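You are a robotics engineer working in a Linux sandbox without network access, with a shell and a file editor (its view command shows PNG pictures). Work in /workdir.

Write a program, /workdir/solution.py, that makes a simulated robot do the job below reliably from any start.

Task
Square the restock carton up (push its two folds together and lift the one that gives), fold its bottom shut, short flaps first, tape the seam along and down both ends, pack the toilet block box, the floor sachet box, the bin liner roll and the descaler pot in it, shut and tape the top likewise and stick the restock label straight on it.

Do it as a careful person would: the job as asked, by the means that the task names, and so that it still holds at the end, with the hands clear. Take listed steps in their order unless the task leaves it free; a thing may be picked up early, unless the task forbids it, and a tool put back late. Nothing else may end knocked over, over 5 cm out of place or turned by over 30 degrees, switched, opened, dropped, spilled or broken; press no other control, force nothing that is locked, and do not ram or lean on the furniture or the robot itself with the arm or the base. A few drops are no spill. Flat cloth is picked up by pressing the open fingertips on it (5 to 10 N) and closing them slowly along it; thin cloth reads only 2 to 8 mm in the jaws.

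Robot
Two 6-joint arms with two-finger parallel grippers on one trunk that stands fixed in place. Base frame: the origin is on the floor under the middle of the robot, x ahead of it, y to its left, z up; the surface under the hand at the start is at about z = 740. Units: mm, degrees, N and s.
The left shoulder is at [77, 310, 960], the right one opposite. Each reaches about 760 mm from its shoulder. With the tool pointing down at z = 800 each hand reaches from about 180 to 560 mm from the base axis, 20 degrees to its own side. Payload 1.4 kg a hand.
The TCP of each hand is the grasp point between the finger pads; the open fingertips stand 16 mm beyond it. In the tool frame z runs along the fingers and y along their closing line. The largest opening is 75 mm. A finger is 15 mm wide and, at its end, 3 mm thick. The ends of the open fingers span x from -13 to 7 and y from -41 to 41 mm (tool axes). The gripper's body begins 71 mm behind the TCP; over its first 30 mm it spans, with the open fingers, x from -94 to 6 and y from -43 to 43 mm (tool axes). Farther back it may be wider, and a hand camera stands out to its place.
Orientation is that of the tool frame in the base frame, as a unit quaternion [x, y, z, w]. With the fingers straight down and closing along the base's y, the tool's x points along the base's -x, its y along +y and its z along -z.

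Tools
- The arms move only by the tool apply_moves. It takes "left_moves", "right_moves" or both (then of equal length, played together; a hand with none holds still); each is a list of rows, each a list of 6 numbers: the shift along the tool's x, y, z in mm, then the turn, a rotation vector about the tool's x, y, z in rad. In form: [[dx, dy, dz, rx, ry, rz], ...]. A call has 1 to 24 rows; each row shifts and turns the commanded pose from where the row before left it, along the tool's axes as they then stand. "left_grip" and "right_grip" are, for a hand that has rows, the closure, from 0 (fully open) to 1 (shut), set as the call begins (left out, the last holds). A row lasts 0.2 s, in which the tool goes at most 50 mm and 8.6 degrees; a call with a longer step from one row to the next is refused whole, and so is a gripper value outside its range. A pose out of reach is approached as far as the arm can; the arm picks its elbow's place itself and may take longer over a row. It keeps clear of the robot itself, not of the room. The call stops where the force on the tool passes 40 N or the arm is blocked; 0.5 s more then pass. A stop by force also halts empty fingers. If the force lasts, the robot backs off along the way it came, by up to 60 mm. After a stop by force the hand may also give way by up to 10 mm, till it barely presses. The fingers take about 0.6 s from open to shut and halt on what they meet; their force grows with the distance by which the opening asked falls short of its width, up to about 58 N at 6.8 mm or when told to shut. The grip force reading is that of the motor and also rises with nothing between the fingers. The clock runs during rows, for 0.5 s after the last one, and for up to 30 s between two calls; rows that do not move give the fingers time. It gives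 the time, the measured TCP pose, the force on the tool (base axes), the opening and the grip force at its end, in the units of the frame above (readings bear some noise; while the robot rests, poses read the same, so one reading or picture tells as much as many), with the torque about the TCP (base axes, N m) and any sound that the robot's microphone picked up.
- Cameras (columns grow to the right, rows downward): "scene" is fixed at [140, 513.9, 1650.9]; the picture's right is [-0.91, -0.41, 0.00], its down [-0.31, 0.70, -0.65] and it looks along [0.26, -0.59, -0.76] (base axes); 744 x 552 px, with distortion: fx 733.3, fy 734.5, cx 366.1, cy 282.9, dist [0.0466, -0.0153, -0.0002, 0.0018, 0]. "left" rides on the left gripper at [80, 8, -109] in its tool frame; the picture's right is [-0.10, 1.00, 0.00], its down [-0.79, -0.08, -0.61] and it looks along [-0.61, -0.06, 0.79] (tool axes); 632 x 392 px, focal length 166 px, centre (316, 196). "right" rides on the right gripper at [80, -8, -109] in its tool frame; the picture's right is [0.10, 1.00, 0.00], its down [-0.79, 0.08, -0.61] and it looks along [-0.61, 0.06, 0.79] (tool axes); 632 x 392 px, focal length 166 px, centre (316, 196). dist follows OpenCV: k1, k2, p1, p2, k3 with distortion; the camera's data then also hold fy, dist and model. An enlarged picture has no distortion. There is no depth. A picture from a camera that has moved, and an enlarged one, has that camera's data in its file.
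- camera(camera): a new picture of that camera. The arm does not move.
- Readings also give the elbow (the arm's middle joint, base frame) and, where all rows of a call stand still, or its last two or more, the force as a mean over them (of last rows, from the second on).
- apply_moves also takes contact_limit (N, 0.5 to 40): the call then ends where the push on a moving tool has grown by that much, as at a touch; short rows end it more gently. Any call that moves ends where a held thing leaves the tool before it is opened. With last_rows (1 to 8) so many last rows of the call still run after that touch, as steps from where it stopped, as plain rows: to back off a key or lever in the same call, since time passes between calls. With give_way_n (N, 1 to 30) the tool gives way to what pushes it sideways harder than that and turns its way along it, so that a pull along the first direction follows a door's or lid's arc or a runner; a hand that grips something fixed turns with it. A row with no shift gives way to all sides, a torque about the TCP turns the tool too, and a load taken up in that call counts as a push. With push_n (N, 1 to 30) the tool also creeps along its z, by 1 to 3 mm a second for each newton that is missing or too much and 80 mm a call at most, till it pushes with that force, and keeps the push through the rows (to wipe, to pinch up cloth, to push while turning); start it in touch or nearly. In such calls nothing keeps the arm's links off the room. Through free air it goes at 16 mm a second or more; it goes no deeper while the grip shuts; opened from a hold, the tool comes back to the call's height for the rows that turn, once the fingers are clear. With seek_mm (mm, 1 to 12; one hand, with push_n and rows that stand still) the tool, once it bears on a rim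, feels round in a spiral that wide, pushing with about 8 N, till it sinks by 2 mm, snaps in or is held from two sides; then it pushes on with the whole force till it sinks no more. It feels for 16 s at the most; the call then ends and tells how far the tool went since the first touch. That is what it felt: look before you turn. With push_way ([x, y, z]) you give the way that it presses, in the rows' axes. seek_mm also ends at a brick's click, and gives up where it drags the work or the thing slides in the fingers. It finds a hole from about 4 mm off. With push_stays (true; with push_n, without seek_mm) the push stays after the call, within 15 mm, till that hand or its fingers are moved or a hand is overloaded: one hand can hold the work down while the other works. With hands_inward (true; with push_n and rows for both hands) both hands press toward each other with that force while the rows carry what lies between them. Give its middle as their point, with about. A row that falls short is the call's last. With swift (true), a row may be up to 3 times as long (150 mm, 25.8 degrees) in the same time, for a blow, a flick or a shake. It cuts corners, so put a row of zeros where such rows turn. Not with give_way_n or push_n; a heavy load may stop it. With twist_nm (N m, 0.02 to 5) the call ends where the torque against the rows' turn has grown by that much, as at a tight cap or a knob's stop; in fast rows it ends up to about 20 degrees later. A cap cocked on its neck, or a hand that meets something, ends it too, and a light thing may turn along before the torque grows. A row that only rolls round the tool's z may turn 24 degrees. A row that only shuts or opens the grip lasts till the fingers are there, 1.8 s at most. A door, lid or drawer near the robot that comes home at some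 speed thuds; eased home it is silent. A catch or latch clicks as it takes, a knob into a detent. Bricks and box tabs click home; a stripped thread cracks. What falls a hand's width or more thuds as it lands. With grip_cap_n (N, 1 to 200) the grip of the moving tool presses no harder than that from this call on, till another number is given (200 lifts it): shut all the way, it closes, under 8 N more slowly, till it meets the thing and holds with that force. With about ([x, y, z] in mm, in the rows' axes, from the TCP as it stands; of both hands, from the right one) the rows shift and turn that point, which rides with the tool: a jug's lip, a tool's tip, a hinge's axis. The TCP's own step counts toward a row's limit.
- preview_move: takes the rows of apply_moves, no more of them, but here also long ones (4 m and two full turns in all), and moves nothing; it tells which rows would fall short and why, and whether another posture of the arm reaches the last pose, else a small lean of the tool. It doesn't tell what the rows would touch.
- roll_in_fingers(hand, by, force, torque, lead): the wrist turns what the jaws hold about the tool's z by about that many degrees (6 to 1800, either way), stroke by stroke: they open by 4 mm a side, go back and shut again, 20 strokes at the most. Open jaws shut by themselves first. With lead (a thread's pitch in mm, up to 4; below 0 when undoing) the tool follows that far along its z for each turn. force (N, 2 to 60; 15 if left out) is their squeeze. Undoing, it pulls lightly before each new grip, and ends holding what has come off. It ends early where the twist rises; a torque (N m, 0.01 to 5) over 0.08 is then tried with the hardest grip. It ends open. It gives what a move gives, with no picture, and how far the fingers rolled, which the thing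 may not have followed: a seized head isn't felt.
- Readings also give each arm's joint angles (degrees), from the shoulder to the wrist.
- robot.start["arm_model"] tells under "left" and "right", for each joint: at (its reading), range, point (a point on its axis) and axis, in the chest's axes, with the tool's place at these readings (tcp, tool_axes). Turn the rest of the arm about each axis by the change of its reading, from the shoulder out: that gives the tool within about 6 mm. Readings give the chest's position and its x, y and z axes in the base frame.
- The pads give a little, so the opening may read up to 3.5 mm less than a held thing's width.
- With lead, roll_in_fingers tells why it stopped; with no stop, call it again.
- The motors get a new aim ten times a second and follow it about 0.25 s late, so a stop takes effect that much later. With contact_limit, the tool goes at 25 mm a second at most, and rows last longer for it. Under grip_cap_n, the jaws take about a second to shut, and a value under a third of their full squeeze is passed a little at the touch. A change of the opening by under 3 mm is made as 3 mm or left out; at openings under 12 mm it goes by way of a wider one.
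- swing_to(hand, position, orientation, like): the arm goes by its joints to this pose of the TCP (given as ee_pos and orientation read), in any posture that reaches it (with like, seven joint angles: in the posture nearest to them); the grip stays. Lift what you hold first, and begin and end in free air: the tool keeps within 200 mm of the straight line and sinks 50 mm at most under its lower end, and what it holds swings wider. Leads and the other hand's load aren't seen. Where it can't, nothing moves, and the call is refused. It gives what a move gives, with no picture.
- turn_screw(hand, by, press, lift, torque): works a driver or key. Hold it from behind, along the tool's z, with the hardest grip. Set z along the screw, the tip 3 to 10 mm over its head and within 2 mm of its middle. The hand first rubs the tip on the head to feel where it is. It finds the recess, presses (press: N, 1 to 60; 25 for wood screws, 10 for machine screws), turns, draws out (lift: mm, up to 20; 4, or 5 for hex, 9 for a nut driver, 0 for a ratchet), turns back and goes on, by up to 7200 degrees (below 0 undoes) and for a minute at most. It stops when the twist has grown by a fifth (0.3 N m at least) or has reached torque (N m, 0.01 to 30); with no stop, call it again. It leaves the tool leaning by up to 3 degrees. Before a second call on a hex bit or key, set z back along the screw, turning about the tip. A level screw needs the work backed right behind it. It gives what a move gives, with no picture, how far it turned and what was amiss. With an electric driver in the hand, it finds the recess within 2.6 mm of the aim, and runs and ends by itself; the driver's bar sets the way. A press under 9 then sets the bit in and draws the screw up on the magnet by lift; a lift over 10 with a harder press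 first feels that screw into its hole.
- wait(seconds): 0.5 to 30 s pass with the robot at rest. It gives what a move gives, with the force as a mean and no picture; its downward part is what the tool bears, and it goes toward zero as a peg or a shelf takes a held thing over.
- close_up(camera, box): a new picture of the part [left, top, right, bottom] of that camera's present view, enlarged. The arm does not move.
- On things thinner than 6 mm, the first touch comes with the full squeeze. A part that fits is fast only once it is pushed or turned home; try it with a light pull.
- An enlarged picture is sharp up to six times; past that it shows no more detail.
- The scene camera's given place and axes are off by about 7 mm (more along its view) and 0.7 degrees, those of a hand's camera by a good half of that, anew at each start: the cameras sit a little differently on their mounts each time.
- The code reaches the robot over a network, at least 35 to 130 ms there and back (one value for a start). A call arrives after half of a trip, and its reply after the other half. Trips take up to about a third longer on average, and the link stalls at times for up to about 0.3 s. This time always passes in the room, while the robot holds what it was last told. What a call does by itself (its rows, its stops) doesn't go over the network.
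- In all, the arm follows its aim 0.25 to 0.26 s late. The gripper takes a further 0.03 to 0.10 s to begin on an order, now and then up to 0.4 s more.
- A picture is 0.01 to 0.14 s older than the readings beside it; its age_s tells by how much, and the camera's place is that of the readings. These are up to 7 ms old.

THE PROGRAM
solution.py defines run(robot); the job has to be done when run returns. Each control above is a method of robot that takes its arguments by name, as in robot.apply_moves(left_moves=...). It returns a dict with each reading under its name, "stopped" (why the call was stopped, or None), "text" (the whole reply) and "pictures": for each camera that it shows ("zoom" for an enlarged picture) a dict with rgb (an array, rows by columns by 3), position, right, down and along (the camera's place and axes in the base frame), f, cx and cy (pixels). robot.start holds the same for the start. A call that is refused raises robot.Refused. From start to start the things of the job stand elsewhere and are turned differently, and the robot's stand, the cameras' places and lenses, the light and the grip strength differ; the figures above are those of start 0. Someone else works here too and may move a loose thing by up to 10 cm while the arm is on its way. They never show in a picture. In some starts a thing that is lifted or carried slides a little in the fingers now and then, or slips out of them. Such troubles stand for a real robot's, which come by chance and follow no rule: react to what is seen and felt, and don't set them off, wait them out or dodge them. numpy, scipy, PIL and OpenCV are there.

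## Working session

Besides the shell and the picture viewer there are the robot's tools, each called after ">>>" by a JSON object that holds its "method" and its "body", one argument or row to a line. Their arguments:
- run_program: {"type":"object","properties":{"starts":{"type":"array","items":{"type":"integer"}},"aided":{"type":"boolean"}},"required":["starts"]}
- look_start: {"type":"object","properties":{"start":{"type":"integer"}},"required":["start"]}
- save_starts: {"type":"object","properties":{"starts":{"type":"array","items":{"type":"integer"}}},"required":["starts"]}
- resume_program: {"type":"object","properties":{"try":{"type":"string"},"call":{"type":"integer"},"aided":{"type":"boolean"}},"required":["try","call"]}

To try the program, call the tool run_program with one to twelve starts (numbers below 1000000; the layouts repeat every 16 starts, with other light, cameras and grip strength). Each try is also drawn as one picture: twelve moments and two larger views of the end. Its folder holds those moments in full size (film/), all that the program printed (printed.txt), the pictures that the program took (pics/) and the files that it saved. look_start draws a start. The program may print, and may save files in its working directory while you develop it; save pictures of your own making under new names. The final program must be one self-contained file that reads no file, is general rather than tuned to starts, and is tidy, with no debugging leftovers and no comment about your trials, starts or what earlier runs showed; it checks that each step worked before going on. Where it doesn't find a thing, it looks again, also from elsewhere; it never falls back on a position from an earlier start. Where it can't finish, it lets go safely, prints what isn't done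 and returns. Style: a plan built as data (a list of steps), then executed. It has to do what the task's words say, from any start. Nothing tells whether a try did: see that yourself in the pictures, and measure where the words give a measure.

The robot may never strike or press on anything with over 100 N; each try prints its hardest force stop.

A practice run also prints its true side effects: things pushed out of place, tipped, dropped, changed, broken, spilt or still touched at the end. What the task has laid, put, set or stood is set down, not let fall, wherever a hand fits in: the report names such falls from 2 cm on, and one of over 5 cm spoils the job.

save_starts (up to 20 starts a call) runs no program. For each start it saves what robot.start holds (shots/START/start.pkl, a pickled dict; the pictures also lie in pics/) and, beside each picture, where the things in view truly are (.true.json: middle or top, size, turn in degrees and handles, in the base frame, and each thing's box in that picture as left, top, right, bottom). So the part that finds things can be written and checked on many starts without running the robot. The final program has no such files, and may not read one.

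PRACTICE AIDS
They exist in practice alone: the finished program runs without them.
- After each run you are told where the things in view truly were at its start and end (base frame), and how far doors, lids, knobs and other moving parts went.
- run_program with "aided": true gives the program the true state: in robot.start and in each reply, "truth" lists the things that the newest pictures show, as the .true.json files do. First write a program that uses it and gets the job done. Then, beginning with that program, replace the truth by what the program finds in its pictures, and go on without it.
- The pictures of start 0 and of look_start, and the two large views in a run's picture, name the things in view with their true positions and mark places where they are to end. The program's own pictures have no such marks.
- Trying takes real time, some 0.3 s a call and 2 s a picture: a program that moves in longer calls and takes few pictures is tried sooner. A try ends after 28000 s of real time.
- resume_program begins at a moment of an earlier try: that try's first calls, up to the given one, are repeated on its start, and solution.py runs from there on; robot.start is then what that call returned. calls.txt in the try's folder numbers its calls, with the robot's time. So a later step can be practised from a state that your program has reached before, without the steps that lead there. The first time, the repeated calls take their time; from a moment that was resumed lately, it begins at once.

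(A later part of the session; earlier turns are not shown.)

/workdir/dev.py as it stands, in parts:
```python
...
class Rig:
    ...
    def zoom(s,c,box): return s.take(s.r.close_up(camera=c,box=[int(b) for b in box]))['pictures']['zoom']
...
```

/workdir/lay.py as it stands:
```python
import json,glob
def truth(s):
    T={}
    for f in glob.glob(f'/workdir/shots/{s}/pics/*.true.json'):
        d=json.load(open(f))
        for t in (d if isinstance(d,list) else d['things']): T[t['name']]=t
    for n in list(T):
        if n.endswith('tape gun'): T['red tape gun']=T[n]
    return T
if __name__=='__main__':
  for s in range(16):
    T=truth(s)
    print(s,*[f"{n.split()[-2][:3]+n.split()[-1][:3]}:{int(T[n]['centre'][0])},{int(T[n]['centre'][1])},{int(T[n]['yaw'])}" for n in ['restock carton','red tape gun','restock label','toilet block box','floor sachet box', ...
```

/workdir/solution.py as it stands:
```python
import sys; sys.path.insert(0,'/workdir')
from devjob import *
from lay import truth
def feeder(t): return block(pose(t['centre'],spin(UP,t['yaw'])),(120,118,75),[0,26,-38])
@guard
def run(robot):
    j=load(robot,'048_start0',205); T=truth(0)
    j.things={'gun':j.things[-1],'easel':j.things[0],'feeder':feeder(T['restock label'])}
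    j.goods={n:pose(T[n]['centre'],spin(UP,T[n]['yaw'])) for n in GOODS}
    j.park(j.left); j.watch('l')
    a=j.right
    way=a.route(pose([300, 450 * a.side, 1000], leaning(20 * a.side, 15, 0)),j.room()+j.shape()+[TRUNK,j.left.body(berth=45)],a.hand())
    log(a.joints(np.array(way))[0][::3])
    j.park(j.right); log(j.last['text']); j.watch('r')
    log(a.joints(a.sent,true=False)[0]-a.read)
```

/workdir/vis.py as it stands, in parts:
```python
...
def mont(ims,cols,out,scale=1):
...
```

```bash
cd /workdir && for r in 013 014 015 017 018; do echo "=== $r"; cut -c1-220 runs/${r}_start0/log.txt | head -40; done; echo; for r in 028 029; do echo "=== $r"; cat runs/${r}_start0/solution.py | grep -v '^import\|^from';  cut -c1-200 runs/${r}_start0/log.txt; done
```

```text
=== 013
arc20 #27 l tip [422. -14. 746.] m-c [ 2. -2.  3.] F [-1. 10.  4.] w 0.0
arc20 #27 r tip [ 423. -413.  800.] m-c [-0.  1. -5.] F [ 1. -9. -2.] w 0.0
     :[426, -132, 742, -88, 0] backB:0 backW:161 frontB:0 frontT:0 leftB:0 leftT:0 leftW:18 rightB:0 [431.0, -293.0, 800.0]
arc45 #29 l tip [422. -13. 745.] m-c [ 2. -1.  2.] F [0. 7. 5.] w 0.0
arc45 #29 r tip [ 424. -372.  867.] m-c [ 1.  1. -1.] F [ 3. -7.  3.] w 0.0
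     :[427, -132, 742, -88, 0] backB:0 backT:0 backW:134 frontB:0 frontT:0 leftB:0 leftT:0 leftW:45 rightB:0 [431.0, -251.0, 867.0]
arc70 #31 l tip [422. -13. 745.] m-c [ 2. -1.  2.] F [-2.  5.  4.] w 0.0
arc70 #31 r tip [ 421. -304.  908.] m-c [-2.  6. -0.] F [ 8. -7.  3.] w 0.0
     :[427, -134, 743, -88, 0] backB:0 backT:0 backW:106 frontB:0 frontT:0 leftB:0 leftT:0 leftW:73 rightB:0 [428.0, -182.0, 909.0]
arc90 #33 l tip [422. -13. 745.] m-c [ 2. -1.  2.] F [-3.  6.  3.] w 0.0
arc90 #33 r tip [ 418. -243.  916.] m-c [-5.  8. -3.] F [ 7. -4.  2.] w 0.0
     :[426, -135, 743, -88, 1] backB:0 backW:85 frontB:0 frontT:0 leftB:0 leftT:0 leftW:95 rightB:0 rightT:0 [426.0, -121.0, 916.0]
arc100 #35 l tip [422. -13. 745.] m-c [ 2. -1.  2.] F [-2.  3.  3.] w 0.0
arc100 #35 r tip [ 414. -223.  909.] m-c [-9. -2. -7.] F [ 3. -4.  0.] w 0.0
     :[425, -153, 745, -89, 2] backB:0 backT:0 backW:70 leftB:0 leftT:0 leftW:109 rightB:0 rightT:0 rightW:109 [424.0, -102.0, 911.0]
     :[423, -143, 742, -89, 0] backB:0 backT:0 backW:142 frontB:0 frontT:0 leftB:0 leftT:0 leftW:37 rightB:0 [424.0, -278.0, 849.0]
     :[423, -144, 742, -89, 0] backB:0 backT:0 backW:143 frontB:0 frontT:0 leftB:0 leftT:0 leftW:36 rightB:0 [424.0, -281.0, 846.0]
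=== 014
85 #33 r tip [ 420. -272.  915.] m-c [-3. -6. -3.] F [ 5. -4.  3.] w 0.0
     :[426, -134, 743, -88, 1] backB:0 backW:94 frontB:0 frontT:0 leftB:0 leftT:0 leftW:85 rightB:0 rightW:85 [427.0, -149.0, 916.0]
left away #35 r tip [ 420. -269.  915.] m-c [-3. -3. -4.] F [ 4. -3.  2.] w 0.0
     :[429, -69, 742, -90, 0] backB:0 backT:0 backW:151 frontB:0 frontT:0 leftB:0 leftW:29 rightB:0 rightW:29 [430.0, -217.0, 828.0]
over 125 #37 r tip [ 420. -153.  883.] m-c [-3. -2. -4.] F [ 1. -0.  2.] w 0.0
     :[429, -69, 742, -90, 0] backB:0 backT:0 backW:155 frontB:0 leftB:0 leftT:0 leftW:24 rightB:0 rightW:24 [430.0, -223.0, 817.0]
back #39 r tip [ 421. -267.  916.] m-c [-2. -1. -2.] F [-6.  2. -2.] w 0.0
     :[429, -69, 742, -90, 0] backB:0 backT:0 backW:155 frontB:0 frontT:0 leftB:0 leftW:24 rightB:0 rightW:24 [430.0, -223.0, 817.0]
back70 #41 r tip [ 420. -311.  908.] m-c [-3. -1. -1.] F [-6.  2. -1.] w 0.0
     :[429, -69, 742, -90, 0] backB:0 backT:0 backW:155 frontB:0 leftB:0 leftW:24 rightB:0 rightW:24 [430.0, -223.0, 817.0]
over 140 #44 r tip [ 420. -121.  854.] m-c [-3. -2. -3.] F [-2. -1.  2.] w 0.0
     :[429, -69, 742, -90, 0] backB:0 backT:0 backW:155 frontB:0 frontT:0 leftB:0 leftT:0 leftW:24 rightW:24 [430.0, -223.0, 817.0]
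back #46 r tip [ 422. -267.  917.] m-c [-1. -1. -2.] F [-7.  2. -2.] w 0.0
     :[429, -69, 742, -90, 0] backB:0 backT:0 backW:155 frontB:0 frontT:0 leftB:0 leftW:24 rightB:0 rightW:24 [430.0, -223.0, 817.0]
back70 #48 r tip [ 421. -311.  907.] m-c [-2. -1. -2.] F [-4.  2. -2.] w 0.0
     :[429, -69, 742, -90, 0] backB:0 backT:0 backW:155 frontB:0 leftB:0 leftW:24 rightB:0 rightW:24 [430.0, -223.0, 817.0]
over 155 #51 r tip [419. -97. 815.] m-c [-4. -3. -4.] F [ 1. -2.  2.] w 0.0
     :[429, -68, 742, -90, 0] backB:0 backT:0 backW:156 frontB:0 frontT:0 leftB:0 leftT:0 leftW:23 rightW:23 [430.0, -224.0, 813.0]
back #53 r tip [ 422. -267.  918.] m-c [-1. -1. -1.] F [-5.  2. -1.] w 0.0
     :[429, -68, 742, -90, 0] backB:0 backT:0 backW:156 frontB:0 frontT:0 leftB:0 leftW:23 rightB:0 rightW:23 [430.0, -224.0, 813.0]
back70 #55 r tip [ 421. -310.  907.] m-c [-2. -0. -2.] F [-2.  1. -1.] w 0.0
     :[429, -68, 742, -90, 0] backB:0 backT:0 backW:156 frontB:0 leftB:0 leftW:23 rightB:0 rightW:23 [430.0, -224.0, 813.0]
=== 015
V #42 r tip [ 421. -381.  842.] m-c [-2. -3.  0.] F [-2. -3.  2.] w 40.3
     :[423, -143, 742, -89, 0] backB:0 backT:0 backW:144 frontB:0 leftB:0 leftT:0 leftW:36 rightB:0 rightT:0 rightW:36
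90 #44 r tip [ 420. -237.  911.] m-c [-3.  3. -1.] F [ 4. -2.  3.] w 40.2
     :[424, -145, 743, -89, 1] backB:0 backT:0 backW:84 frontB:0 leftB:0 leftT:0 leftW:96 rightB:0 rightT:0 rightW:96
press #46 r tip [ 419. -237.  909.] m-c [-4.  3. -3.] F [-1. -1.  8.] w 40.3
     :[424, -145, 743, -89, 1] backB:0 backT:0 backW:84 frontB:0 leftB:0 leftT:0 leftW:96 rightB:0 rightT:0 rightW:96
left away #48 r tip [ 419. -238.  909.] m-c [-4.  2. -3.] F [ 2. -0.  8.] w 40.3
     :[424, -145, 742, -89, 0] backB:0 backT:0 backW:85 frontB:0 leftB:0 leftT:0 leftW:95 rightB:0 rightT:0 rightW:95
ready #50 l tip [319.   5. 828.] m-c [-0.  1. -2.] F [-2.  4.  4.] w 0.0
     :[424, -145, 742, -89, 0] backB:0 backT:0 backW:85 frontB:0 leftB:0 leftT:0 leftW:95 rightB:0 rightT:0 rightW:95
fold 45 #52 l tip [327. -28. 813.] m-c [ -1.  23. -17.] F [-6. 14.  7.] w 0.0
     :[424, -145, 742, -89, 0] backB:2 backT:0 backW:90 frontB:0 leftB:7 leftT:0 leftW:90 rightB:0 rightT:0 rightW:90
back #54 l tip [316.  -6. 829.] m-c [-1.  0. -1.] F [ 1. -2. -2.] w 0.0
     :[424, -145, 742, -89, 0] backB:2 backT:0 backW:87 frontB:0 leftB:1 leftT:0 leftW:93 rightB:0 rightT:0 rightW:93
fold 90 #56 l tip [367. -39. 815.] m-c [ -2.  35. -15.] F [-7. 13.  3.] w 0.0
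     :[441, -146, 742, -88, 0] backB:3 backT:0 backW:100 frontB:0 leftB:8 leftT:0 leftW:80 rightB:0 rightT:0 rightW:80
back #58 l tip [316.  -5. 829.] m-c [-1.  1. -1.] F [ 1. -2. -4.] w 0.0
     :[434, -144, 742, -85, 0] backB:2 backT:0 backW:91 frontB:0 leftB:1 leftT:0 leftW:89 rightB:0 rightT:0 rightW:89
fold 120 #60 l tip [397. -37. 811.] m-c [ -3.  33. -19.] F [-7.  9.  2.] w 0.0
     :[471, -145, 742, -92, 0] backB:3 backT:0 backW:102 frontB:0 leftB:7 leftT:0 leftW:78 rightB:0 rightT:0 rightW:78
back #62 l tip [315.  -5. 829.] m-c [-1.  1. -1.] F [ 1. -3. -3.] w 0.0
     :[447, -136, 744, -81, 2] backB:1 backT:0 backW:94 frontB:2 leftB:1 leftT:0 leftW:86 rightB:0 rightT:0 rightW:86
=== 017
over 125 #51 r tip [ 417. -159.  877.] m-c [-6. -0. -6.] F [1. 0. 4.] w 40.2
     :[424, -145, 742, -89, 0] backB:0 backT:0 backW:53 frontB:0 frontT:0 leftB:0 leftW:127 rightB:0 rightT:0 rightW:127
back #53 r tip [ 419. -254.  911.] m-c [-4.  0. -1.] F [-3.  1.  2.] w 40.2
     :[424, -145, 742, -89, 0] backB:0 backT:0 backW:87 frontB:0 frontT:0 leftB:0 leftW:93 rightB:0 rightT:0 rightW:93
free #55 r tip [ 421. -289.  933.] m-c [-2. -1. -1.] F [-6.  2. -2.] w 40.0
     :[424, -145, 742, -89, 0] backB:0 backT:0 backW:116 frontB:0 frontT:0 leftB:0 leftW:64 rightB:0 rightT:0 rightW:64
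again #58 r tip [ 417. -246.  896.] m-c [ -6. -20. -14.] F [ 4. -3.  4.] w 40.2
     :[426, -57, 742, -91, 0] backB:0 backT:0 backW:122 frontB:0 frontT:0 leftB:0 leftW:58 rightB:0 rightT:0 rightW:58
over 145 #60 r tip [ 414. -134.  825.] m-c [ -9. -18. -14.] F [ 2. -3.  3.] w 40.2
     :[430, 118, 742, -92, 0] backB:0 backT:0 backW:154 frontB:0 leftB:0 leftW:26 rightB:0 rightT:0 rightW:26
back #62 r tip [ 415. -260.  900.] m-c [ -8.  -5. -12.] F [-7.  2. -2.] w 40.0
     :[430, 118, 742, -92, 0] backB:0 backW:153 frontB:0 leftB:0 leftT:0 leftW:27 rightB:0 rightT:0 rightW:27
free #64 r tip [ 421. -291.  932.] m-c [-2. -1. -3.] F [-8.  2. -3.] w 40.0
     :[430, 118, 742, -92, 0] backB:0 backW:153 frontB:0 leftB:0 leftT:0 leftW:27 rightB:0 rightT:0 rightW:27
again #68 r tip [405.  15. 871.] m-c [-18. -21. -38.] F [-8. -5. -2.] w 40.0
     :[430, 118, 742, -92, 0] backB:0 backT:0 backW:152 frontB:0 leftB:0 leftW:28 rightB:0 rightT:0 rightW:28
over 158 #70 r tip [417. 154. 801.] m-c [ -6. -11.  -7.] F [-5. -6.  3.] w 40.0
     :[432, 122, 743, -92, 2] backB:0 backT:-5 backW:160 frontB:2 frontT:0 leftB:-1 leftT:0 leftW:20
back #72 r tip [414.   6. 893.] m-c [ -9. -11. -19.] F [8. 6. 2.] w 40.0
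     :[425, 116, 742, -90, 0] backB:0 backT:-1 backW:157 frontB:1 leftB:-1 leftW:23 rightB:1 rightT:0 rightW:23
free #74 r tip [422. -28. 935.] m-c [-1. -1.  0.] F [6. 3. 1.] w 40.0
     :[425, 116, 742, -90, 0] backB:0 backT:-1 backW:157 frontB:1 leftB:-1 leftW:23 rightB:1 rightT:0 rightW:23
again #78 r tip [404.   8. 873.] m-c [-19. -21. -38.] F [-9. -6. -2.] w 40.0
     :[425, 116, 742, -91, 0] backB:0 backT:-1 backW:158 frontB:1 leftB:-1 leftW:22 rightB:1 rightT:0 rightW:22
=== 018
over 140 #54 r tip [ 420. -134.  861.] m-c [ -3. -11.   9.] F [-1. -6. 12.] w 40.0
     :[428, -136, 742, -89, 0] backB:0 backT:0 backW:45 frontB:0 frontT:0 leftB:0 leftW:135 rightB:0 rightT:0 rightW:135
back #56 r tip [ 417. -252.  911.] m-c [-6.  2. -1.] F [-5.  2.  2.] w 40.2
     :[426, -139, 742, -89, 0] backB:0 backT:0 backW:86 frontB:0 frontT:0 leftB:0 leftW:94 rightB:0 rightT:0 rightW:94
free #58 r tip [ 421. -258.  936.] m-c [-2.  1. -1.] F [-4.  2. -3.] w 40.0
     :[426, -139, 742, -89, 0] backB:0 backT:0 backW:99 frontB:0 frontT:0 leftB:0 leftW:81 rightB:0 rightT:0 rightW:81
free #60 r tip [ 420. -337.  955.] m-c [-3. -0. -1.] F [-8.  4. -4.] w 40.0
     :[426, -139, 742, -89, 0] backB:0 backT:0 backW:101 frontB:0 leftB:0 leftW:79 rightB:0 rightT:0 rightW:79
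wait #62 r tip [ 421. -338.  956.] m-c [-2. -1. -1.] F [-4.  2. -2.] w 40.0
     :[426, -139, 742, -89, 0] backB:0 backT:0 backW:101 frontB:0 leftB:0 leftW:79 rightB:0 rightT:0 rightW:79
wait #64 r tip [ 422. -338.  957.] m-c [-1. -1. -0.] F [-4.  2. -1.] w 40.0
     :[426, -139, 742, -89, 0] backB:0 backT:0 backW:101 frontB:0 leftB:0 leftW:79 rightB:0 rightT:0 rightW:79

=== 028
@guard
def run(robot):
    d=pickle.load(open('/workdir/runs/018_start0/state.pkl','rb')); k=max(d['hist']); cmd,sent,lead=d['hist'][k][:3]
    j=Dev.__new__(Dev); j.robot=robot; j.left,j.right=j.arms=Arm('left'),Arm('right'); j.n=64; j.started=True; j.scene=d['scene']
    j.take(robot.wait(seconds=.5))
    for a in j.arms: a.offset,a.base=OFF0[a.name],BASE0[a.name]; a.aim,a.sent,a.lead=cmd[a.name],sent[a.name],lead[a.name]
    j.things=[easel(690),block(pose([621,115,777]),(150,120,78))]+[block(pose([x,y,760],spin(UP,w)),s) for x,y,w,s in ((415,100,28,(100,52,40)),(458,237,58,(85,48,36)),(613,-26,-118,(120,44,36)),(323,236,0,(52,52,41)))]
    j.box=pose([426,-139,827]); j.upper=j.lower=(0,0,0,0); j.watch('start')
    T=j.true_box(); j.box=pose(T[:3,3]*[1,1,0]+[0,0,827],axes(-level(heading(T[:3,0])-90),T[:3,0]))
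    j.stand_up(np.array([440,-130,100.]),876)
    j.upright(); j.mark('standing')
    j.fold_short(110)
start #66 t106 | l [348. 201. 952.] err [-1.  1. -0.] F[ 2. -1. -1.] w0 | r [ 421. -339.  958.] err [-1. -1. -0.] F[-3.  1. -1.] w40
      [ 426. -159.  828.] hd 90 z [100.   0.   2.] bB0 bT0 bW101 fB0 lB0 lW79 rB0 rT0 rW79 
   stand the carton up right 14 score 1.18 z [ 0.7  0.3 -0.7] x [ 0.2 -0.9 -0.2]
tipped #71 t120 | l [348. 202. 952.] err [-2.  1. -0.] F[ 1. -0.  0.] w0 | r [ 514. -169. 1024.] err [-2. -1. -5.] F[-5. -0. -3.] w60
      [ 516. -160.  890.] hd 87 z [ 81.  -1. -59.] bB0 bT0 bW103 fB0 lB0 lW77 rB0 rT0 rW77 
pinched #73 t122 | l [348. 202. 952.] err [-2.  1. -0.] F[ 2. -1.  0.] w0 | r [ 515. -169. 1023.] err [-1. -1. -6.] F[-2.  0.  0.] w3
      [ 526. -160.  895.] hd 85 z [ 74.  -2. -67.] bB-3 bT0 bW102 fB0 lB0 lW78 rB0 rT0 rW78 
carried #75 t126 | l [348. 202. 952.] err [-2.  1. -0.] F[ 1. -1.  1.] w0 | r [ 305. -149. 1027.] err [-4. -0. -2.] F[ 4. -1.  3.] w3
      [ 312. -147.  900.] hd 95 z [ 72.   7. -69.] bB-1 bT0 bW101 fB0 lB0 lW79 rB0 rT0 rW79 
loose #78 t130 | l [348. 202. 952.] err [-2.  2. -0.] F[ 2. -0.  0.] w0 | r [ 432. -126. 1020.] err [-1.  1. -2.] F[-3. -2. -3.] w50
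      [ 389. -136.  887.] hd 96 z [ 17.   1. -99.] bB1 bT0 bW100 fB0 lB0 lW80 rB0 rT0 rW80 
free #80 t134 | l [348. 202. 952.] err [-2.  2. -0.] F[ 2. -1. -0.] w0 | r [ 532. -107. 1024.] err [ 5.  3. -3.] F[-2.  0. -0.] w49
      [ 421. -131.  877.] hd 97 z [  -1.   -1. -100.] bB-1 bT0 bW101 fB0 lB0 lT0 lW79 rB0 rW79 
== mark 80 standing
   fold a short flap left 8064 score 0.89 z [ 0.5 -0.5 -0.8] x [-0.7  0.3 -0.6]
   fold a short flap right 8064 score 0.88 z [ 0.3  0.6 -0.8] x [-0.6 -0.5 -0.6]
ready #83 t142 | l [403.  11. 988.] err [-1. -1. -2.] F[-2.  2. -1.] w0 | r [ 440. -273.  992.] err [ 2. -1.  2.] F[-0.  1.  0.] w0
      [ 430. -132.  876.] hd 98 z [   0.    0. -100.] bB-1 bW102 fB0 lB0 lT0 lW78 rB0 rT0 rW78 
fold #85 t144 | l [414. -20. 984.] err [ 4. 14. -2.] F[-5.  8. -2.] w0 | r [ 438. -241.  989.] err [  5. -14.   3.] F[ 3. -5.  3.] w0
      [ 431. -131.  876.] hd 98 z [   0.    0. -100.] bB-1 bW103 fB0 lB12 lT0 lW77 rB12 rT0 rW77 
fold #87 t146 | l [430. -49. 966.] err [17. 20. 20.] F[0. 7. 9.] w0 | r [ 449. -212.  966.] err [ 21. -20.  20.] F[ 3. -7.  9.] w0
      [ 443. -134.  876.] hd 99 z [  -0.   -0. -100.] bB-7 bW99 fB-6 lB43 lT0 lW81 rB47 rT0 rW81 
fold #89 t148 | l [447. -67. 946.] err [33.  3. 38.] F[2. 2. 8.] w0 | r [ 457. -208.  942.] err [ 28. -16.  34.] F[-2. -5. 12.] w0
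      [ 456. -140.  875.] hd 101 z [  -2.   -0. -100.] bB-5 bW93 fB-3 lB70 lT0 lW87 rB76 rT0 rW87 
free #91 t150 | l [407.  -8. 994.] err [ 1. -2.  0.] F[ 3. -4.  1.] w0 | r [ 435. -256.  993.] err [-1. -1. -1.] F[-5.  3. -3.] w0
      [ 428. -142.  876.] hd 102 z [   0.    0. -100.] bB-2 bW94 fB-1 lB34 lT0 lW86 rB37 rT0 rW86 
=== 029
@guard
def run(robot):
    j=load(robot,'028_start0',80); j.box[:3,3]=[430,-132,876]
    j.fold_short(135)
   fold a short flap left 8064 score 0.23 z [ 0.3 -0.3 -0.9] x [-0.9  0.2 -0.4]
   fold a short flap right 8064 score 0.18 z [ 0.2  0.4 -0.9] x [-0.8 -0.4 -0.4]
ready #83 t142 | l [412.  10. 989.] err [-0. -0. -0.] F[-4.  3. -2.] w0 | r [ 447. -273.  985.] err [ 0.  1. -4.] F[ 4.  0. -0.] w0
      [ 413. -140.  876.] hd 95 z [   0.    0. -100.] bB1 bW104 fB0 lB0 lT0 lW76 rB1 rT0 rW76 
fold 30.0 #85 t144 | l [420. -31. 985.] err [ 1. 11.  1.] F[-5. 10. -1.] w0 | r [ 444. -230.  985.] err [ 3. -9.  1.] F[ 5. -7.  4.] w0
      [ 412. -130.  876.] hd 95 z [   0.   -0. -100.] bB-4 bW104 fB-3 lB19 lT0 lW76 rB23 rT0 rW76 
fold 60.0 #87 t146 | l [425. -51. 967.] err [ 3. 17.  7.] F[-1.  7.  8.] w0 | r [ 443. -210.  967.] err [  5. -13.   7.] F[ 5. -7. 10.] w0
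      [ 412. -136.  876.] hd 96 z [   0.    0. -100.] bB-9 bW100 fB-6 lB41 lT0 lW80 rB50 rT0 rW80 
fold 90.0 #89 t148 | l [432. -69. 926.] err [ 8.  8. -2.] F[-1.  5.  7.] w0 | r [ 436. -200.  920.] err [ -1. -12.  -7.] F[ 0. -1.  5.] w0
      [ 412. -142.  876.] hd 97 z [   0.    0. -100.] bB-3 bW92 fB-2 lB96 lT0 lW88 rB99 rT0 rW88 
fold 120.0 #91 t150 | l [436. -61. 908.] err [13.  9. 13.] F[-3. -0. 10.] w0 | r [ 430. -214.  877.] err [ -8. -20. -18.] F[0. 2. 4.] w0
      [ 416. -143.  876.] hd 97 z [  -0.   -0. -100.] bB-5 bW91 fB-1 lB116 lT0 lW89 rB137 rT0 rW89 
fold 135.0 #93 t151 | l [441. -60. 905.] err [19.  1. 25.] F[ 1. -9. 13.] w0 | r [ 434. -226.  867.] err [ -5. -24. -14.] F[2. 5. 6.] w0
      [ 419. -145.  876.] hd 97 z [  -0.   -0. -100.] bB-5 bW90 fB-1 lB119 lT0 lW90 rB149 rT0 rW90 
free #95 t152 | l [419. -46. 949.] err [-0.  0. -2.] F[-4.  4. -4.] w0 | r [ 439. -219.  951.] err [-2. -1.  0.] F[-3. -0. -3.] w0
      [ 420. -142.  876.] hd 99 z [   0.   -0. -100.] bB-1 bW92 fB-1 lB65 lT0 lW88 rB79 rT0 rW88 
free #97 t163 | l [420. -46. 950.] err [ 1.  0. -0.] F[ 0. -1. -2.] w0 | r [ 439. -219.  952.] err [-1. -1.  1.] F[-0.  0. -2.] w0
      [ 420. -142.  876.] hd 99 z [   0.   -0. -100.] bB-1 bW92 fB-1 lB65 lT0 lW88 rB79 rT0 rW88 
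```

```bash
cd /workdir && for r in 009 010 011 012; do echo "=== $r"; cat runs/${r}_start0/solution.py | grep -v '^import\|^from' | cut -c1-200 | head -30; cut -c1-200 runs/${r}_start0/log.txt | head -50; done; grep -n "def tip" -A3 dev.py
```

```text
=== 009
def run(robot):
    g=Rig(robot); C=np.array([420,-170,820.])
    RL=frame([0.25,-.55,-.8],[-1,0,0]); RR=frame([0.35,.42,-.85],[-1,0,0])
    g.path({'left':[tip([400,20,900],RL),tip([420,5,770],RL)],'right':[tip([400,-450,900],RR),tip([420,-440,770],RR)]},grip={'left':1,'right':1})
    for h in SIDE:
        g.shift(h,[0,0,-60],contact_limit=6,step=10,quiet=True); g.rep('touch',[h])
    z={h:tipof(g.meas[h])[2] for h in SIDE}
    g.path({'left':[tip([420,-15,z['left']],RL)],'right':[tip([420,-420,z['right']+1],RR)]},step=8); g.rep('in')
    g.path({'right':[tip([420,-405,z['right']+2],RR)]},step=5); g.rep('in2'); g.zoom_at('scene',C,600); g.carton()
    for a0,a1 in ((2,20),(20,45),(45,70),(70,90),(90,110)):
        g.go('right',[tip([420,-255-152*np.cos(np.radians(a)),z['right']+152*np.sin(np.radians(a))],RR) for a in np.linspace(a0,a1,7)[1:]])
        g.rep(f'arc{a1}'); g.zoom_at('scene',C,600); g.carton()
    g.shift('right',[0,-120,40],step=15);g.zoom_at('scene',C,600); g.carton()
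    g.take(g.r.wait(seconds=5));g.zoom_at('scene',C,600); g.carton()
touch #2 l tip [421.   4. 745.] m-c [0. 0. 0.] F [-0.  1. -1.] w 0.0
touch #3 r tip [ 421. -442.  744.] m-c [0. 0. 0.] F [-1.  1.  1.] w 0.0
in #4 l tip [421. -12. 745.] m-c [1. 3. 0.] F [-3.  4.  1.] w 0.0
in #4 r tip [ 422. -425.  744.] m-c [ 2. -5. -1.] F [ 4. -5. -2.] w 0.0
in2 #5 l tip [421. -11. 745.] m-c [ 1.  4. -0.] F [-4.  4.  3.] w 0.0
in2 #5 r tip [ 426. -424.  744.] m-c [  6. -19.  -2.] F [ 2. -7. -1.] w 0.0
     :[420, -132, 742, -89, 0] backB:0 backT:0 backW:178 frontB:0 frontT:0 leftB:0 leftT:0 leftW:2
arc20 #7 l tip [421. -11. 745.] m-c [ 1.  4. -0.] F [-2.  5.  3.] w 0.0
arc20 #7 r tip [ 428. -420.  794.] m-c [  8. -22.  -2.] F [-2. -5. -2.] w 0.0
     :[421, -131, 756, -89, 7] backB:0 backT:0 backW:178 frontB:0 frontT:0 leftB:0 leftT:0 leftW:2
arc45 #9 l tip [421. -11. 745.] m-c [ 1.  4. -0.] F [-3.  5.  4.] w 0.0
arc45 #9 r tip [ 437. -405.  852.] m-c [ 17. -43.   1.] F [ 3. -9.  1.] w 0.0
     :[424, -127, 773, -88, 15] backB:0 backT:0 backW:178 frontB:0 frontT:0 leftB:0 leftT:0 leftW:2
arc70 #11 l tip [421. -10. 745.] m-c [ 1.  5. -0.] F [-4.  5.  4.] w 0.0
arc70 #11 r tip [ 463. -383.  904.] m-c [ 43. -76.  17.] F [  4. -15.   5.] w 0.0
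     :[432, -121, 788, -84, 23] backB:0 backT:0 backW:178 frontB:0 frontT:0 leftB:0 leftT:0 leftW:2
arc90 #13 l tip [421.  -9. 745.] m-c [ 1.  6. -0.] F [-3.  6.  4.] w 0.0
arc90 #13 r tip [ 498. -356.  945.] m-c [  78. -101.   49.] F [  6. -20.   9.] w 0.0
     :[443, -113, 801, -77, 29] backB:0 backT:0 backW:177 frontB:0 frontT:0 leftB:0 leftT:0 leftW:2
  >> 21.2 ['stopped in row 6 (right hand): the arm was blocked; the commanded pose is now the measured one']
arc110 #15 l tip [419.   4. 745.] m-c [-1. 19. -0.] F [-0.  0.  0.] w 0.0
arc110 #15 r tip [ 550. -316.  987.] m-c [0. 0. 0.] F [ 0. -0.  2.] w 0.0
     :[456, -114, 773, -70, 7] backB:-1 backT:-1 backW:178 frontB:1 frontT:1 leftB:0 leftT:-1 leftW:2
     :[454, -114, 760, -71, 7] backB:-1 backW:178 frontB:1 frontT:1 leftB:-1 leftT:-1 leftW:2
     :[454, -114, 760, -71, 7] backB:-1 backW:178 frontB:1 frontT:1 leftB:-1 leftT:-1 leftW:2
=== 010
def run(robot):
    g=Rig(robot); C=np.array([420,-220,790.])
    RL=frame([0.25,-.45,-.8],[-1,0,0]); RR=frame([0.25,.35,-.85],[-1,0,0])
    g.path({'left':[tip([400,20,900],RL),tip([420,5,770],RL)],'right':[tip([400,-450,900],RR),tip([420,-440,770],RR)]},grip={'left':1,'right':1})
    g.path({'left':[tip([420,5,743],RL)],'right':[tip([420,-440,745],RR)]},step=8)
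    g.path({'left':[tip([420,-12,743],RL)],'right':[tip([420,-424,745],RR)]},step=8); g.rep('in')
    for F in (8,12,16,20,24,28):
        g.path({h:[g.cmd[h]] for h in SIDE},push={'left':np.array([0,-F,-2.]),'right':np.array([0,F,0.])}); g.rep(f'F{F}')
        g.zoom_at('scene',C,600); g.carton()
in #3 l tip [420.  -7. 745.] m-c [-0.  5.  2.] F [-2.  4.  4.] w 0.0
in #3 r tip [ 419. -427.  743.] m-c [-1. -3. -2.] F [ 5. -4. -2.] w 0.0
F8 #4 l tip [420. -13. 746.] m-c [-0. -1.  3.] F [-1.  9.  6.] w 0.0
F8 #4 r tip [ 418. -421.  744.] m-c [-2.  3. -1.] F [-2. -7.  0.] w 0.0
     :[420, -131, 742, -90, 0] backB:0 backT:0 backW:178 frontB:0 frontT:0 leftB:0 leftT:0 leftW:2 [420.0, -301.0, 752.0]
F12 #6 l tip [419. -14. 746.] m-c [-1. -2.  3.] F [-2. 13.  5.] w 0.0
F12 #6 r tip [ 419. -420.  744.] m-c [-1.  4. -1.] F [ -2. -10.  -1.] w 0.0
     :[420, -131, 742, -90, 0] backB:0 backT:0 backW:178 frontB:0 frontT:0 leftB:0 leftT:0 leftW:2 [420.0, -301.0, 752.0]
F16 #8 l tip [420. -15. 747.] m-c [-0. -3.  4.] F [-4. 15.  5.] w 0.0
F16 #8 r tip [ 419. -419.  745.] m-c [-1.  5. -0.] F [  2. -16.  -2.] w 0.0
     :[420, -131, 742, -90, 0] backB:0 backT:0 backW:178 frontB:0 frontT:0 leftB:0 leftT:0 leftW:2 [420.0, -301.0, 752.0]
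F20 #10 l tip [420. -16. 747.] m-c [-0. -4.  4.] F [-3. 22.  4.] w 0.0
F20 #10 r tip [ 419. -418.  745.] m-c [-1.  6. -0.] F [  0. -20.  -1.] w 0.0
     :[420, -131, 742, -90, 0] backB:0 backT:0 backW:178 frontB:0 frontT:0 leftB:0 leftT:0 leftW:2 [421.0, -301.0, 752.0]
F24 #12 l tip [420. -18. 748.] m-c [ 0. -6.  5.] F [ 0. 22.  5.] w 0.0
F24 #12 r tip [ 420. -417.  745.] m-c [0. 7. 0.] F [  0. -22.  -2.] w 0.0
     :[421, -131, 742, -90, 0] backB:0 backT:0 backW:178 frontB:0 frontT:0 leftB:0 leftT:0 leftW:2 [421.0, -301.0, 752.0]
F28 #14 l tip [420. -19. 749.] m-c [-0. -7.  6.] F [-3. 28.  2.] w 0.0
F28 #14 r tip [ 419. -415.  745.] m-c [-1.  9. -0.] F [  1. -27.  -0.] w 0.0
     :[421, -131, 742, -90, 0] backB:0 backT:0 backW:178 frontB:0 frontT:0 leftB:0 leftT:0 leftW:2 [422.0, -301.0, 752.0]
=== 011
def run(robot):
    g=Rig(robot,('/workdir/runs/010_start0',14)); C=np.array([420,-220,790.])
    RL=frame([0.25,-.45,-.8],[-1,0,0]); RR=frame([0.25,.35,-.85],[-1,0,0])
    for dz in (5,5,5,10,10,10):
        g.shift('right',[0,0,dz],step=3); g.rep(f'lift')
        g.zoom_at('scene',C,600); g.carton()
lift #15 l tip [420. -19. 749.] m-c [ 0. -7.  6.] F [-3. 28.  4.] w 0.0
lift #15 r tip [ 422. -416.  747.] m-c [ 2.  8. -3.] F [  1. -27.  -2.] w 0.0
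     :[421, -131, 742, -90, 0] backB:0 backT:0 backW:178 frontB:0 frontT:0 leftB:0 leftT:0 leftW:2 [423.0, -301.0, 752.0]
lift #17 l tip [420. -19. 749.] m-c [ 0. -7.  6.] F [-3. 28.  4.] w 0.0
lift #17 r tip [ 424. -416.  752.] m-c [ 4.  8. -3.] F [ -0. -26.  -2.] w 0.0
     :[422, -131, 744, -89, 1] backB:0 backT:0 backW:178 frontB:0 frontT:0 leftB:0 leftT:0 leftW:2 [424.0, -301.0, 756.0]
lift #19 l tip [420. -19. 749.] m-c [ 0. -7.  6.] F [-3. 27.  3.] w 0.0
lift #19 r tip [ 425. -415.  759.] m-c [ 5.  9. -1.] F [ -2. -23.  -1.] w 0.0
     :[422, -131, 746, -89, 2] backB:0 backT:0 backW:178 frontB:0 frontT:0 leftB:0 leftT:0 leftW:2 [425.0, -301.0, 761.0]
lift #21 l tip [420. -19. 749.] m-c [ 0. -7.  6.] F [-2. 28.  3.] w 0.0
lift #21 r tip [ 426. -415.  771.] m-c [6. 9. 1.] F [  0. -25.  -2.] w 0.0
     :[422, -131, 749, -89, 4] backB:0 backT:0 backW:178 frontB:0 frontT:0 leftB:0 leftT:0 leftW:2 [425.0, -300.0, 770.0]
lift #23 l tip [420. -19. 749.] m-c [ 0. -7.  6.] F [-3. 27.  3.] w 0.0
lift #23 r tip [ 425. -414.  783.] m-c [ 5. 10.  3.] F [  1. -24.  -1.] w 0.0
     :[422, -131, 752, -89, 5] backB:0 backT:0 backW:178 frontB:0 frontT:0 leftB:0 leftT:0 leftW:2 [424.0, -299.0, 778.0]
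lift #25 l tip [420. -19. 749.] m-c [ 0. -7.  6.] F [-3. 28.  3.] w 0.0
lift #25 r tip [ 424. -413.  794.] m-c [ 4. 11.  4.] F [ -1. -24.   0.] w 0.0
     :[422, -131, 756, -89, 7] backB:0 backT:0 backW:178 frontB:0 frontT:0 leftB:0 leftT:0 leftW:2 [424.0, -298.0, 785.0]
=== 012
def run(robot):
    g=Rig(robot); C=np.array([420,-220,790.])
    RL=frame([0.25,-.45,-.8],[-1,0,0]); RR=frame([0.25,.35,-.85],[-1,0,0])
    g.path({'left':[tip([400,20,900],RL),tip([420,5,770],RL)],'right':[tip([400,-450,900],RR),tip([420,-440,770],RR)]},grip={'left':1,'right':1})
    Z=np.zeros(3)
    for zr in (748,750,752,754):
        g.path({'left':[tip([420,5,743],RL)],'right':[tip([420,-440,zr],RR)]},step=8)
        g.path({'left':[tip([420,-12,743],RL)],'right':[tip([420,-424,zr],RR)]},step=8); g.rep(f'in {zr}')
        g.zoom_at('right',[420,-425,750],60);g.zoom_at('left',[420,-15,745],60)
        g.path({h:[g.cmd[h]] for h in SIDE},push={'left':np.array([0,-22,-2.]),'right':np.array([0,22,0.])}); g.rep(f'F')
        g.shift('right',[0,0,15],step=3); g.rep(f'lift')
        g.zoom_at('scene',C,600); g.carton()
        if g.truth['restock carton back wall']['now']<175: break
        g.shift('right',[0,0,-15],step=5)
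        g.path({h:[g.cmd[h]] for h in SIDE},push={'left':Z,'right':Z})
in 748 #3 l tip [419. -10. 745.] m-c [-1.  2.  2.] F [0. 2. 2.] w 0.0
in 748 #3 r tip [ 419. -425.  745.] m-c [-1. -1. -3.] F [ 6. -4. -3.] w 0.0
F #6 l tip [419. -17. 748.] m-c [-1. -5.  5.] F [-2. 22.  3.] w 0.0
F #6 r tip [ 419. -418.  747.] m-c [-1.  6. -1.] F [ -0. -20.  -1.] w 0.0
lift #7 l tip [419. -17. 747.] m-c [-1. -5.  4.] F [-1. 22.  4.] w 0.0
lift #7 r tip [ 424. -417.  762.] m-c [ 4.  7. -1.] F [  0. -20.  -1.] w 0.0
     :[422, -131, 746, -89, 2] backB:0 backT:0 backW:178 frontB:0 frontT:0 leftB:0 leftT:0 leftW:2 [425.0, -301.0, 762.0]
in 750 #12 l tip [421. -10. 745.] m-c [1. 2. 2.] F [-4.  5.  3.] w 0.0
in 750 #12 r tip [ 419. -425.  748.] m-c [-1. -1. -2.] F [ 6. -4. -3.] w 0.0
F #15 l tip [421. -17. 747.] m-c [ 1. -5.  4.] F [-1. 21.  6.] w 0.0
F #15 r tip [ 420. -418.  749.] m-c [-0.  6. -1.] F [ -0. -20.  -0.] w 0.0
lift #16 l tip [421. -17. 748.] m-c [ 1. -5.  5.] F [-2. 22.  3.] w 0.0
lift #16 r tip [ 424. -418.  764.] m-c [ 4.  6. -1.] F [ -2. -19.  -1.] w 0.0
     :[424, -131, 746, -88, 2] backB:0 backT:0 backW:178 frontB:0 frontT:0 leftB:0 leftT:0 leftW:2 [430.0, -300.0, 762.0]
in 752 #21 l tip [423. -11. 745.] m-c [3. 1. 2.] F [-3.  3.  3.] w 0.0
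in 752 #21 r tip [ 418. -425.  750.] m-c [-2. -1. -2.] F [ 7. -6. -3.] w 0.0
F #24 l tip [423. -17. 748.] m-c [ 3. -5.  5.] F [-2. 22.  3.] w 0.0
F #24 r tip [ 420. -418.  752.] m-c [-0.  6.  0.] F [  0. -21.  -0.] w 0.0
lift #25 l tip [423. -17. 748.] m-c [ 3. -5.  5.] F [-2. 21.  2.] w 0.0
lift #25 r tip [ 423. -417.  768.] m-c [3. 7. 1.] F [ -0. -19.  -1.] w 0.0
     :[426, -131, 742, -88, 0] backB:0 backT:0 backW:172 frontB:0 frontT:0 leftB:0 leftT:0 leftW:7 [431.0, -300.0, 767.0]
119:def tip(p,R): return pose(np.asarray(p,float)-R@[-1,0,15],R)
120:def tipof(T): return T[:3,3]+T[:3,:3]@[-1,0,15]
121-def jpath(h,A,B,n=12):
122-    qa,qb=ik(h,A)[0],ik(h,B)[0]
123-    return [fk(h,qa+(qb-qa)*t) for t in np.linspace(0,1,n+1)[1:-1]]+[B]
```

```bash
cd /workdir && ls runs | head -12; ls runs/001_start0/pics runs/002_start0/pics runs/003_start0/pics 2>/dev/null | grep png | tr '\n' ' '
```

```text
002_start0
003_start0
004_start0
005_start0
006_start0
006_start16
007_start0
008_start0
009_start0
010_start0
011_start0
012_start0
000_left.png 000_right.png 000_scene.png 001_zoom.png 002_zoom.png 003_zoom.png 004_zoom.png 005_zoom.png 006_zoom.png 007_zoom.png 008_zoom.png 009_zoom.png 010_zoom.png 000_left.png 000_right.png 000_scene.png 012_right.png 
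```

```bash
cd /workdir && python3 - <<'P'
from vis import *
import glob
mont(sorted(glob.glob('runs/002_start0/pics/*zoom.png')),4,'v/a.png',.55)
P
```

```text
(no output)
```

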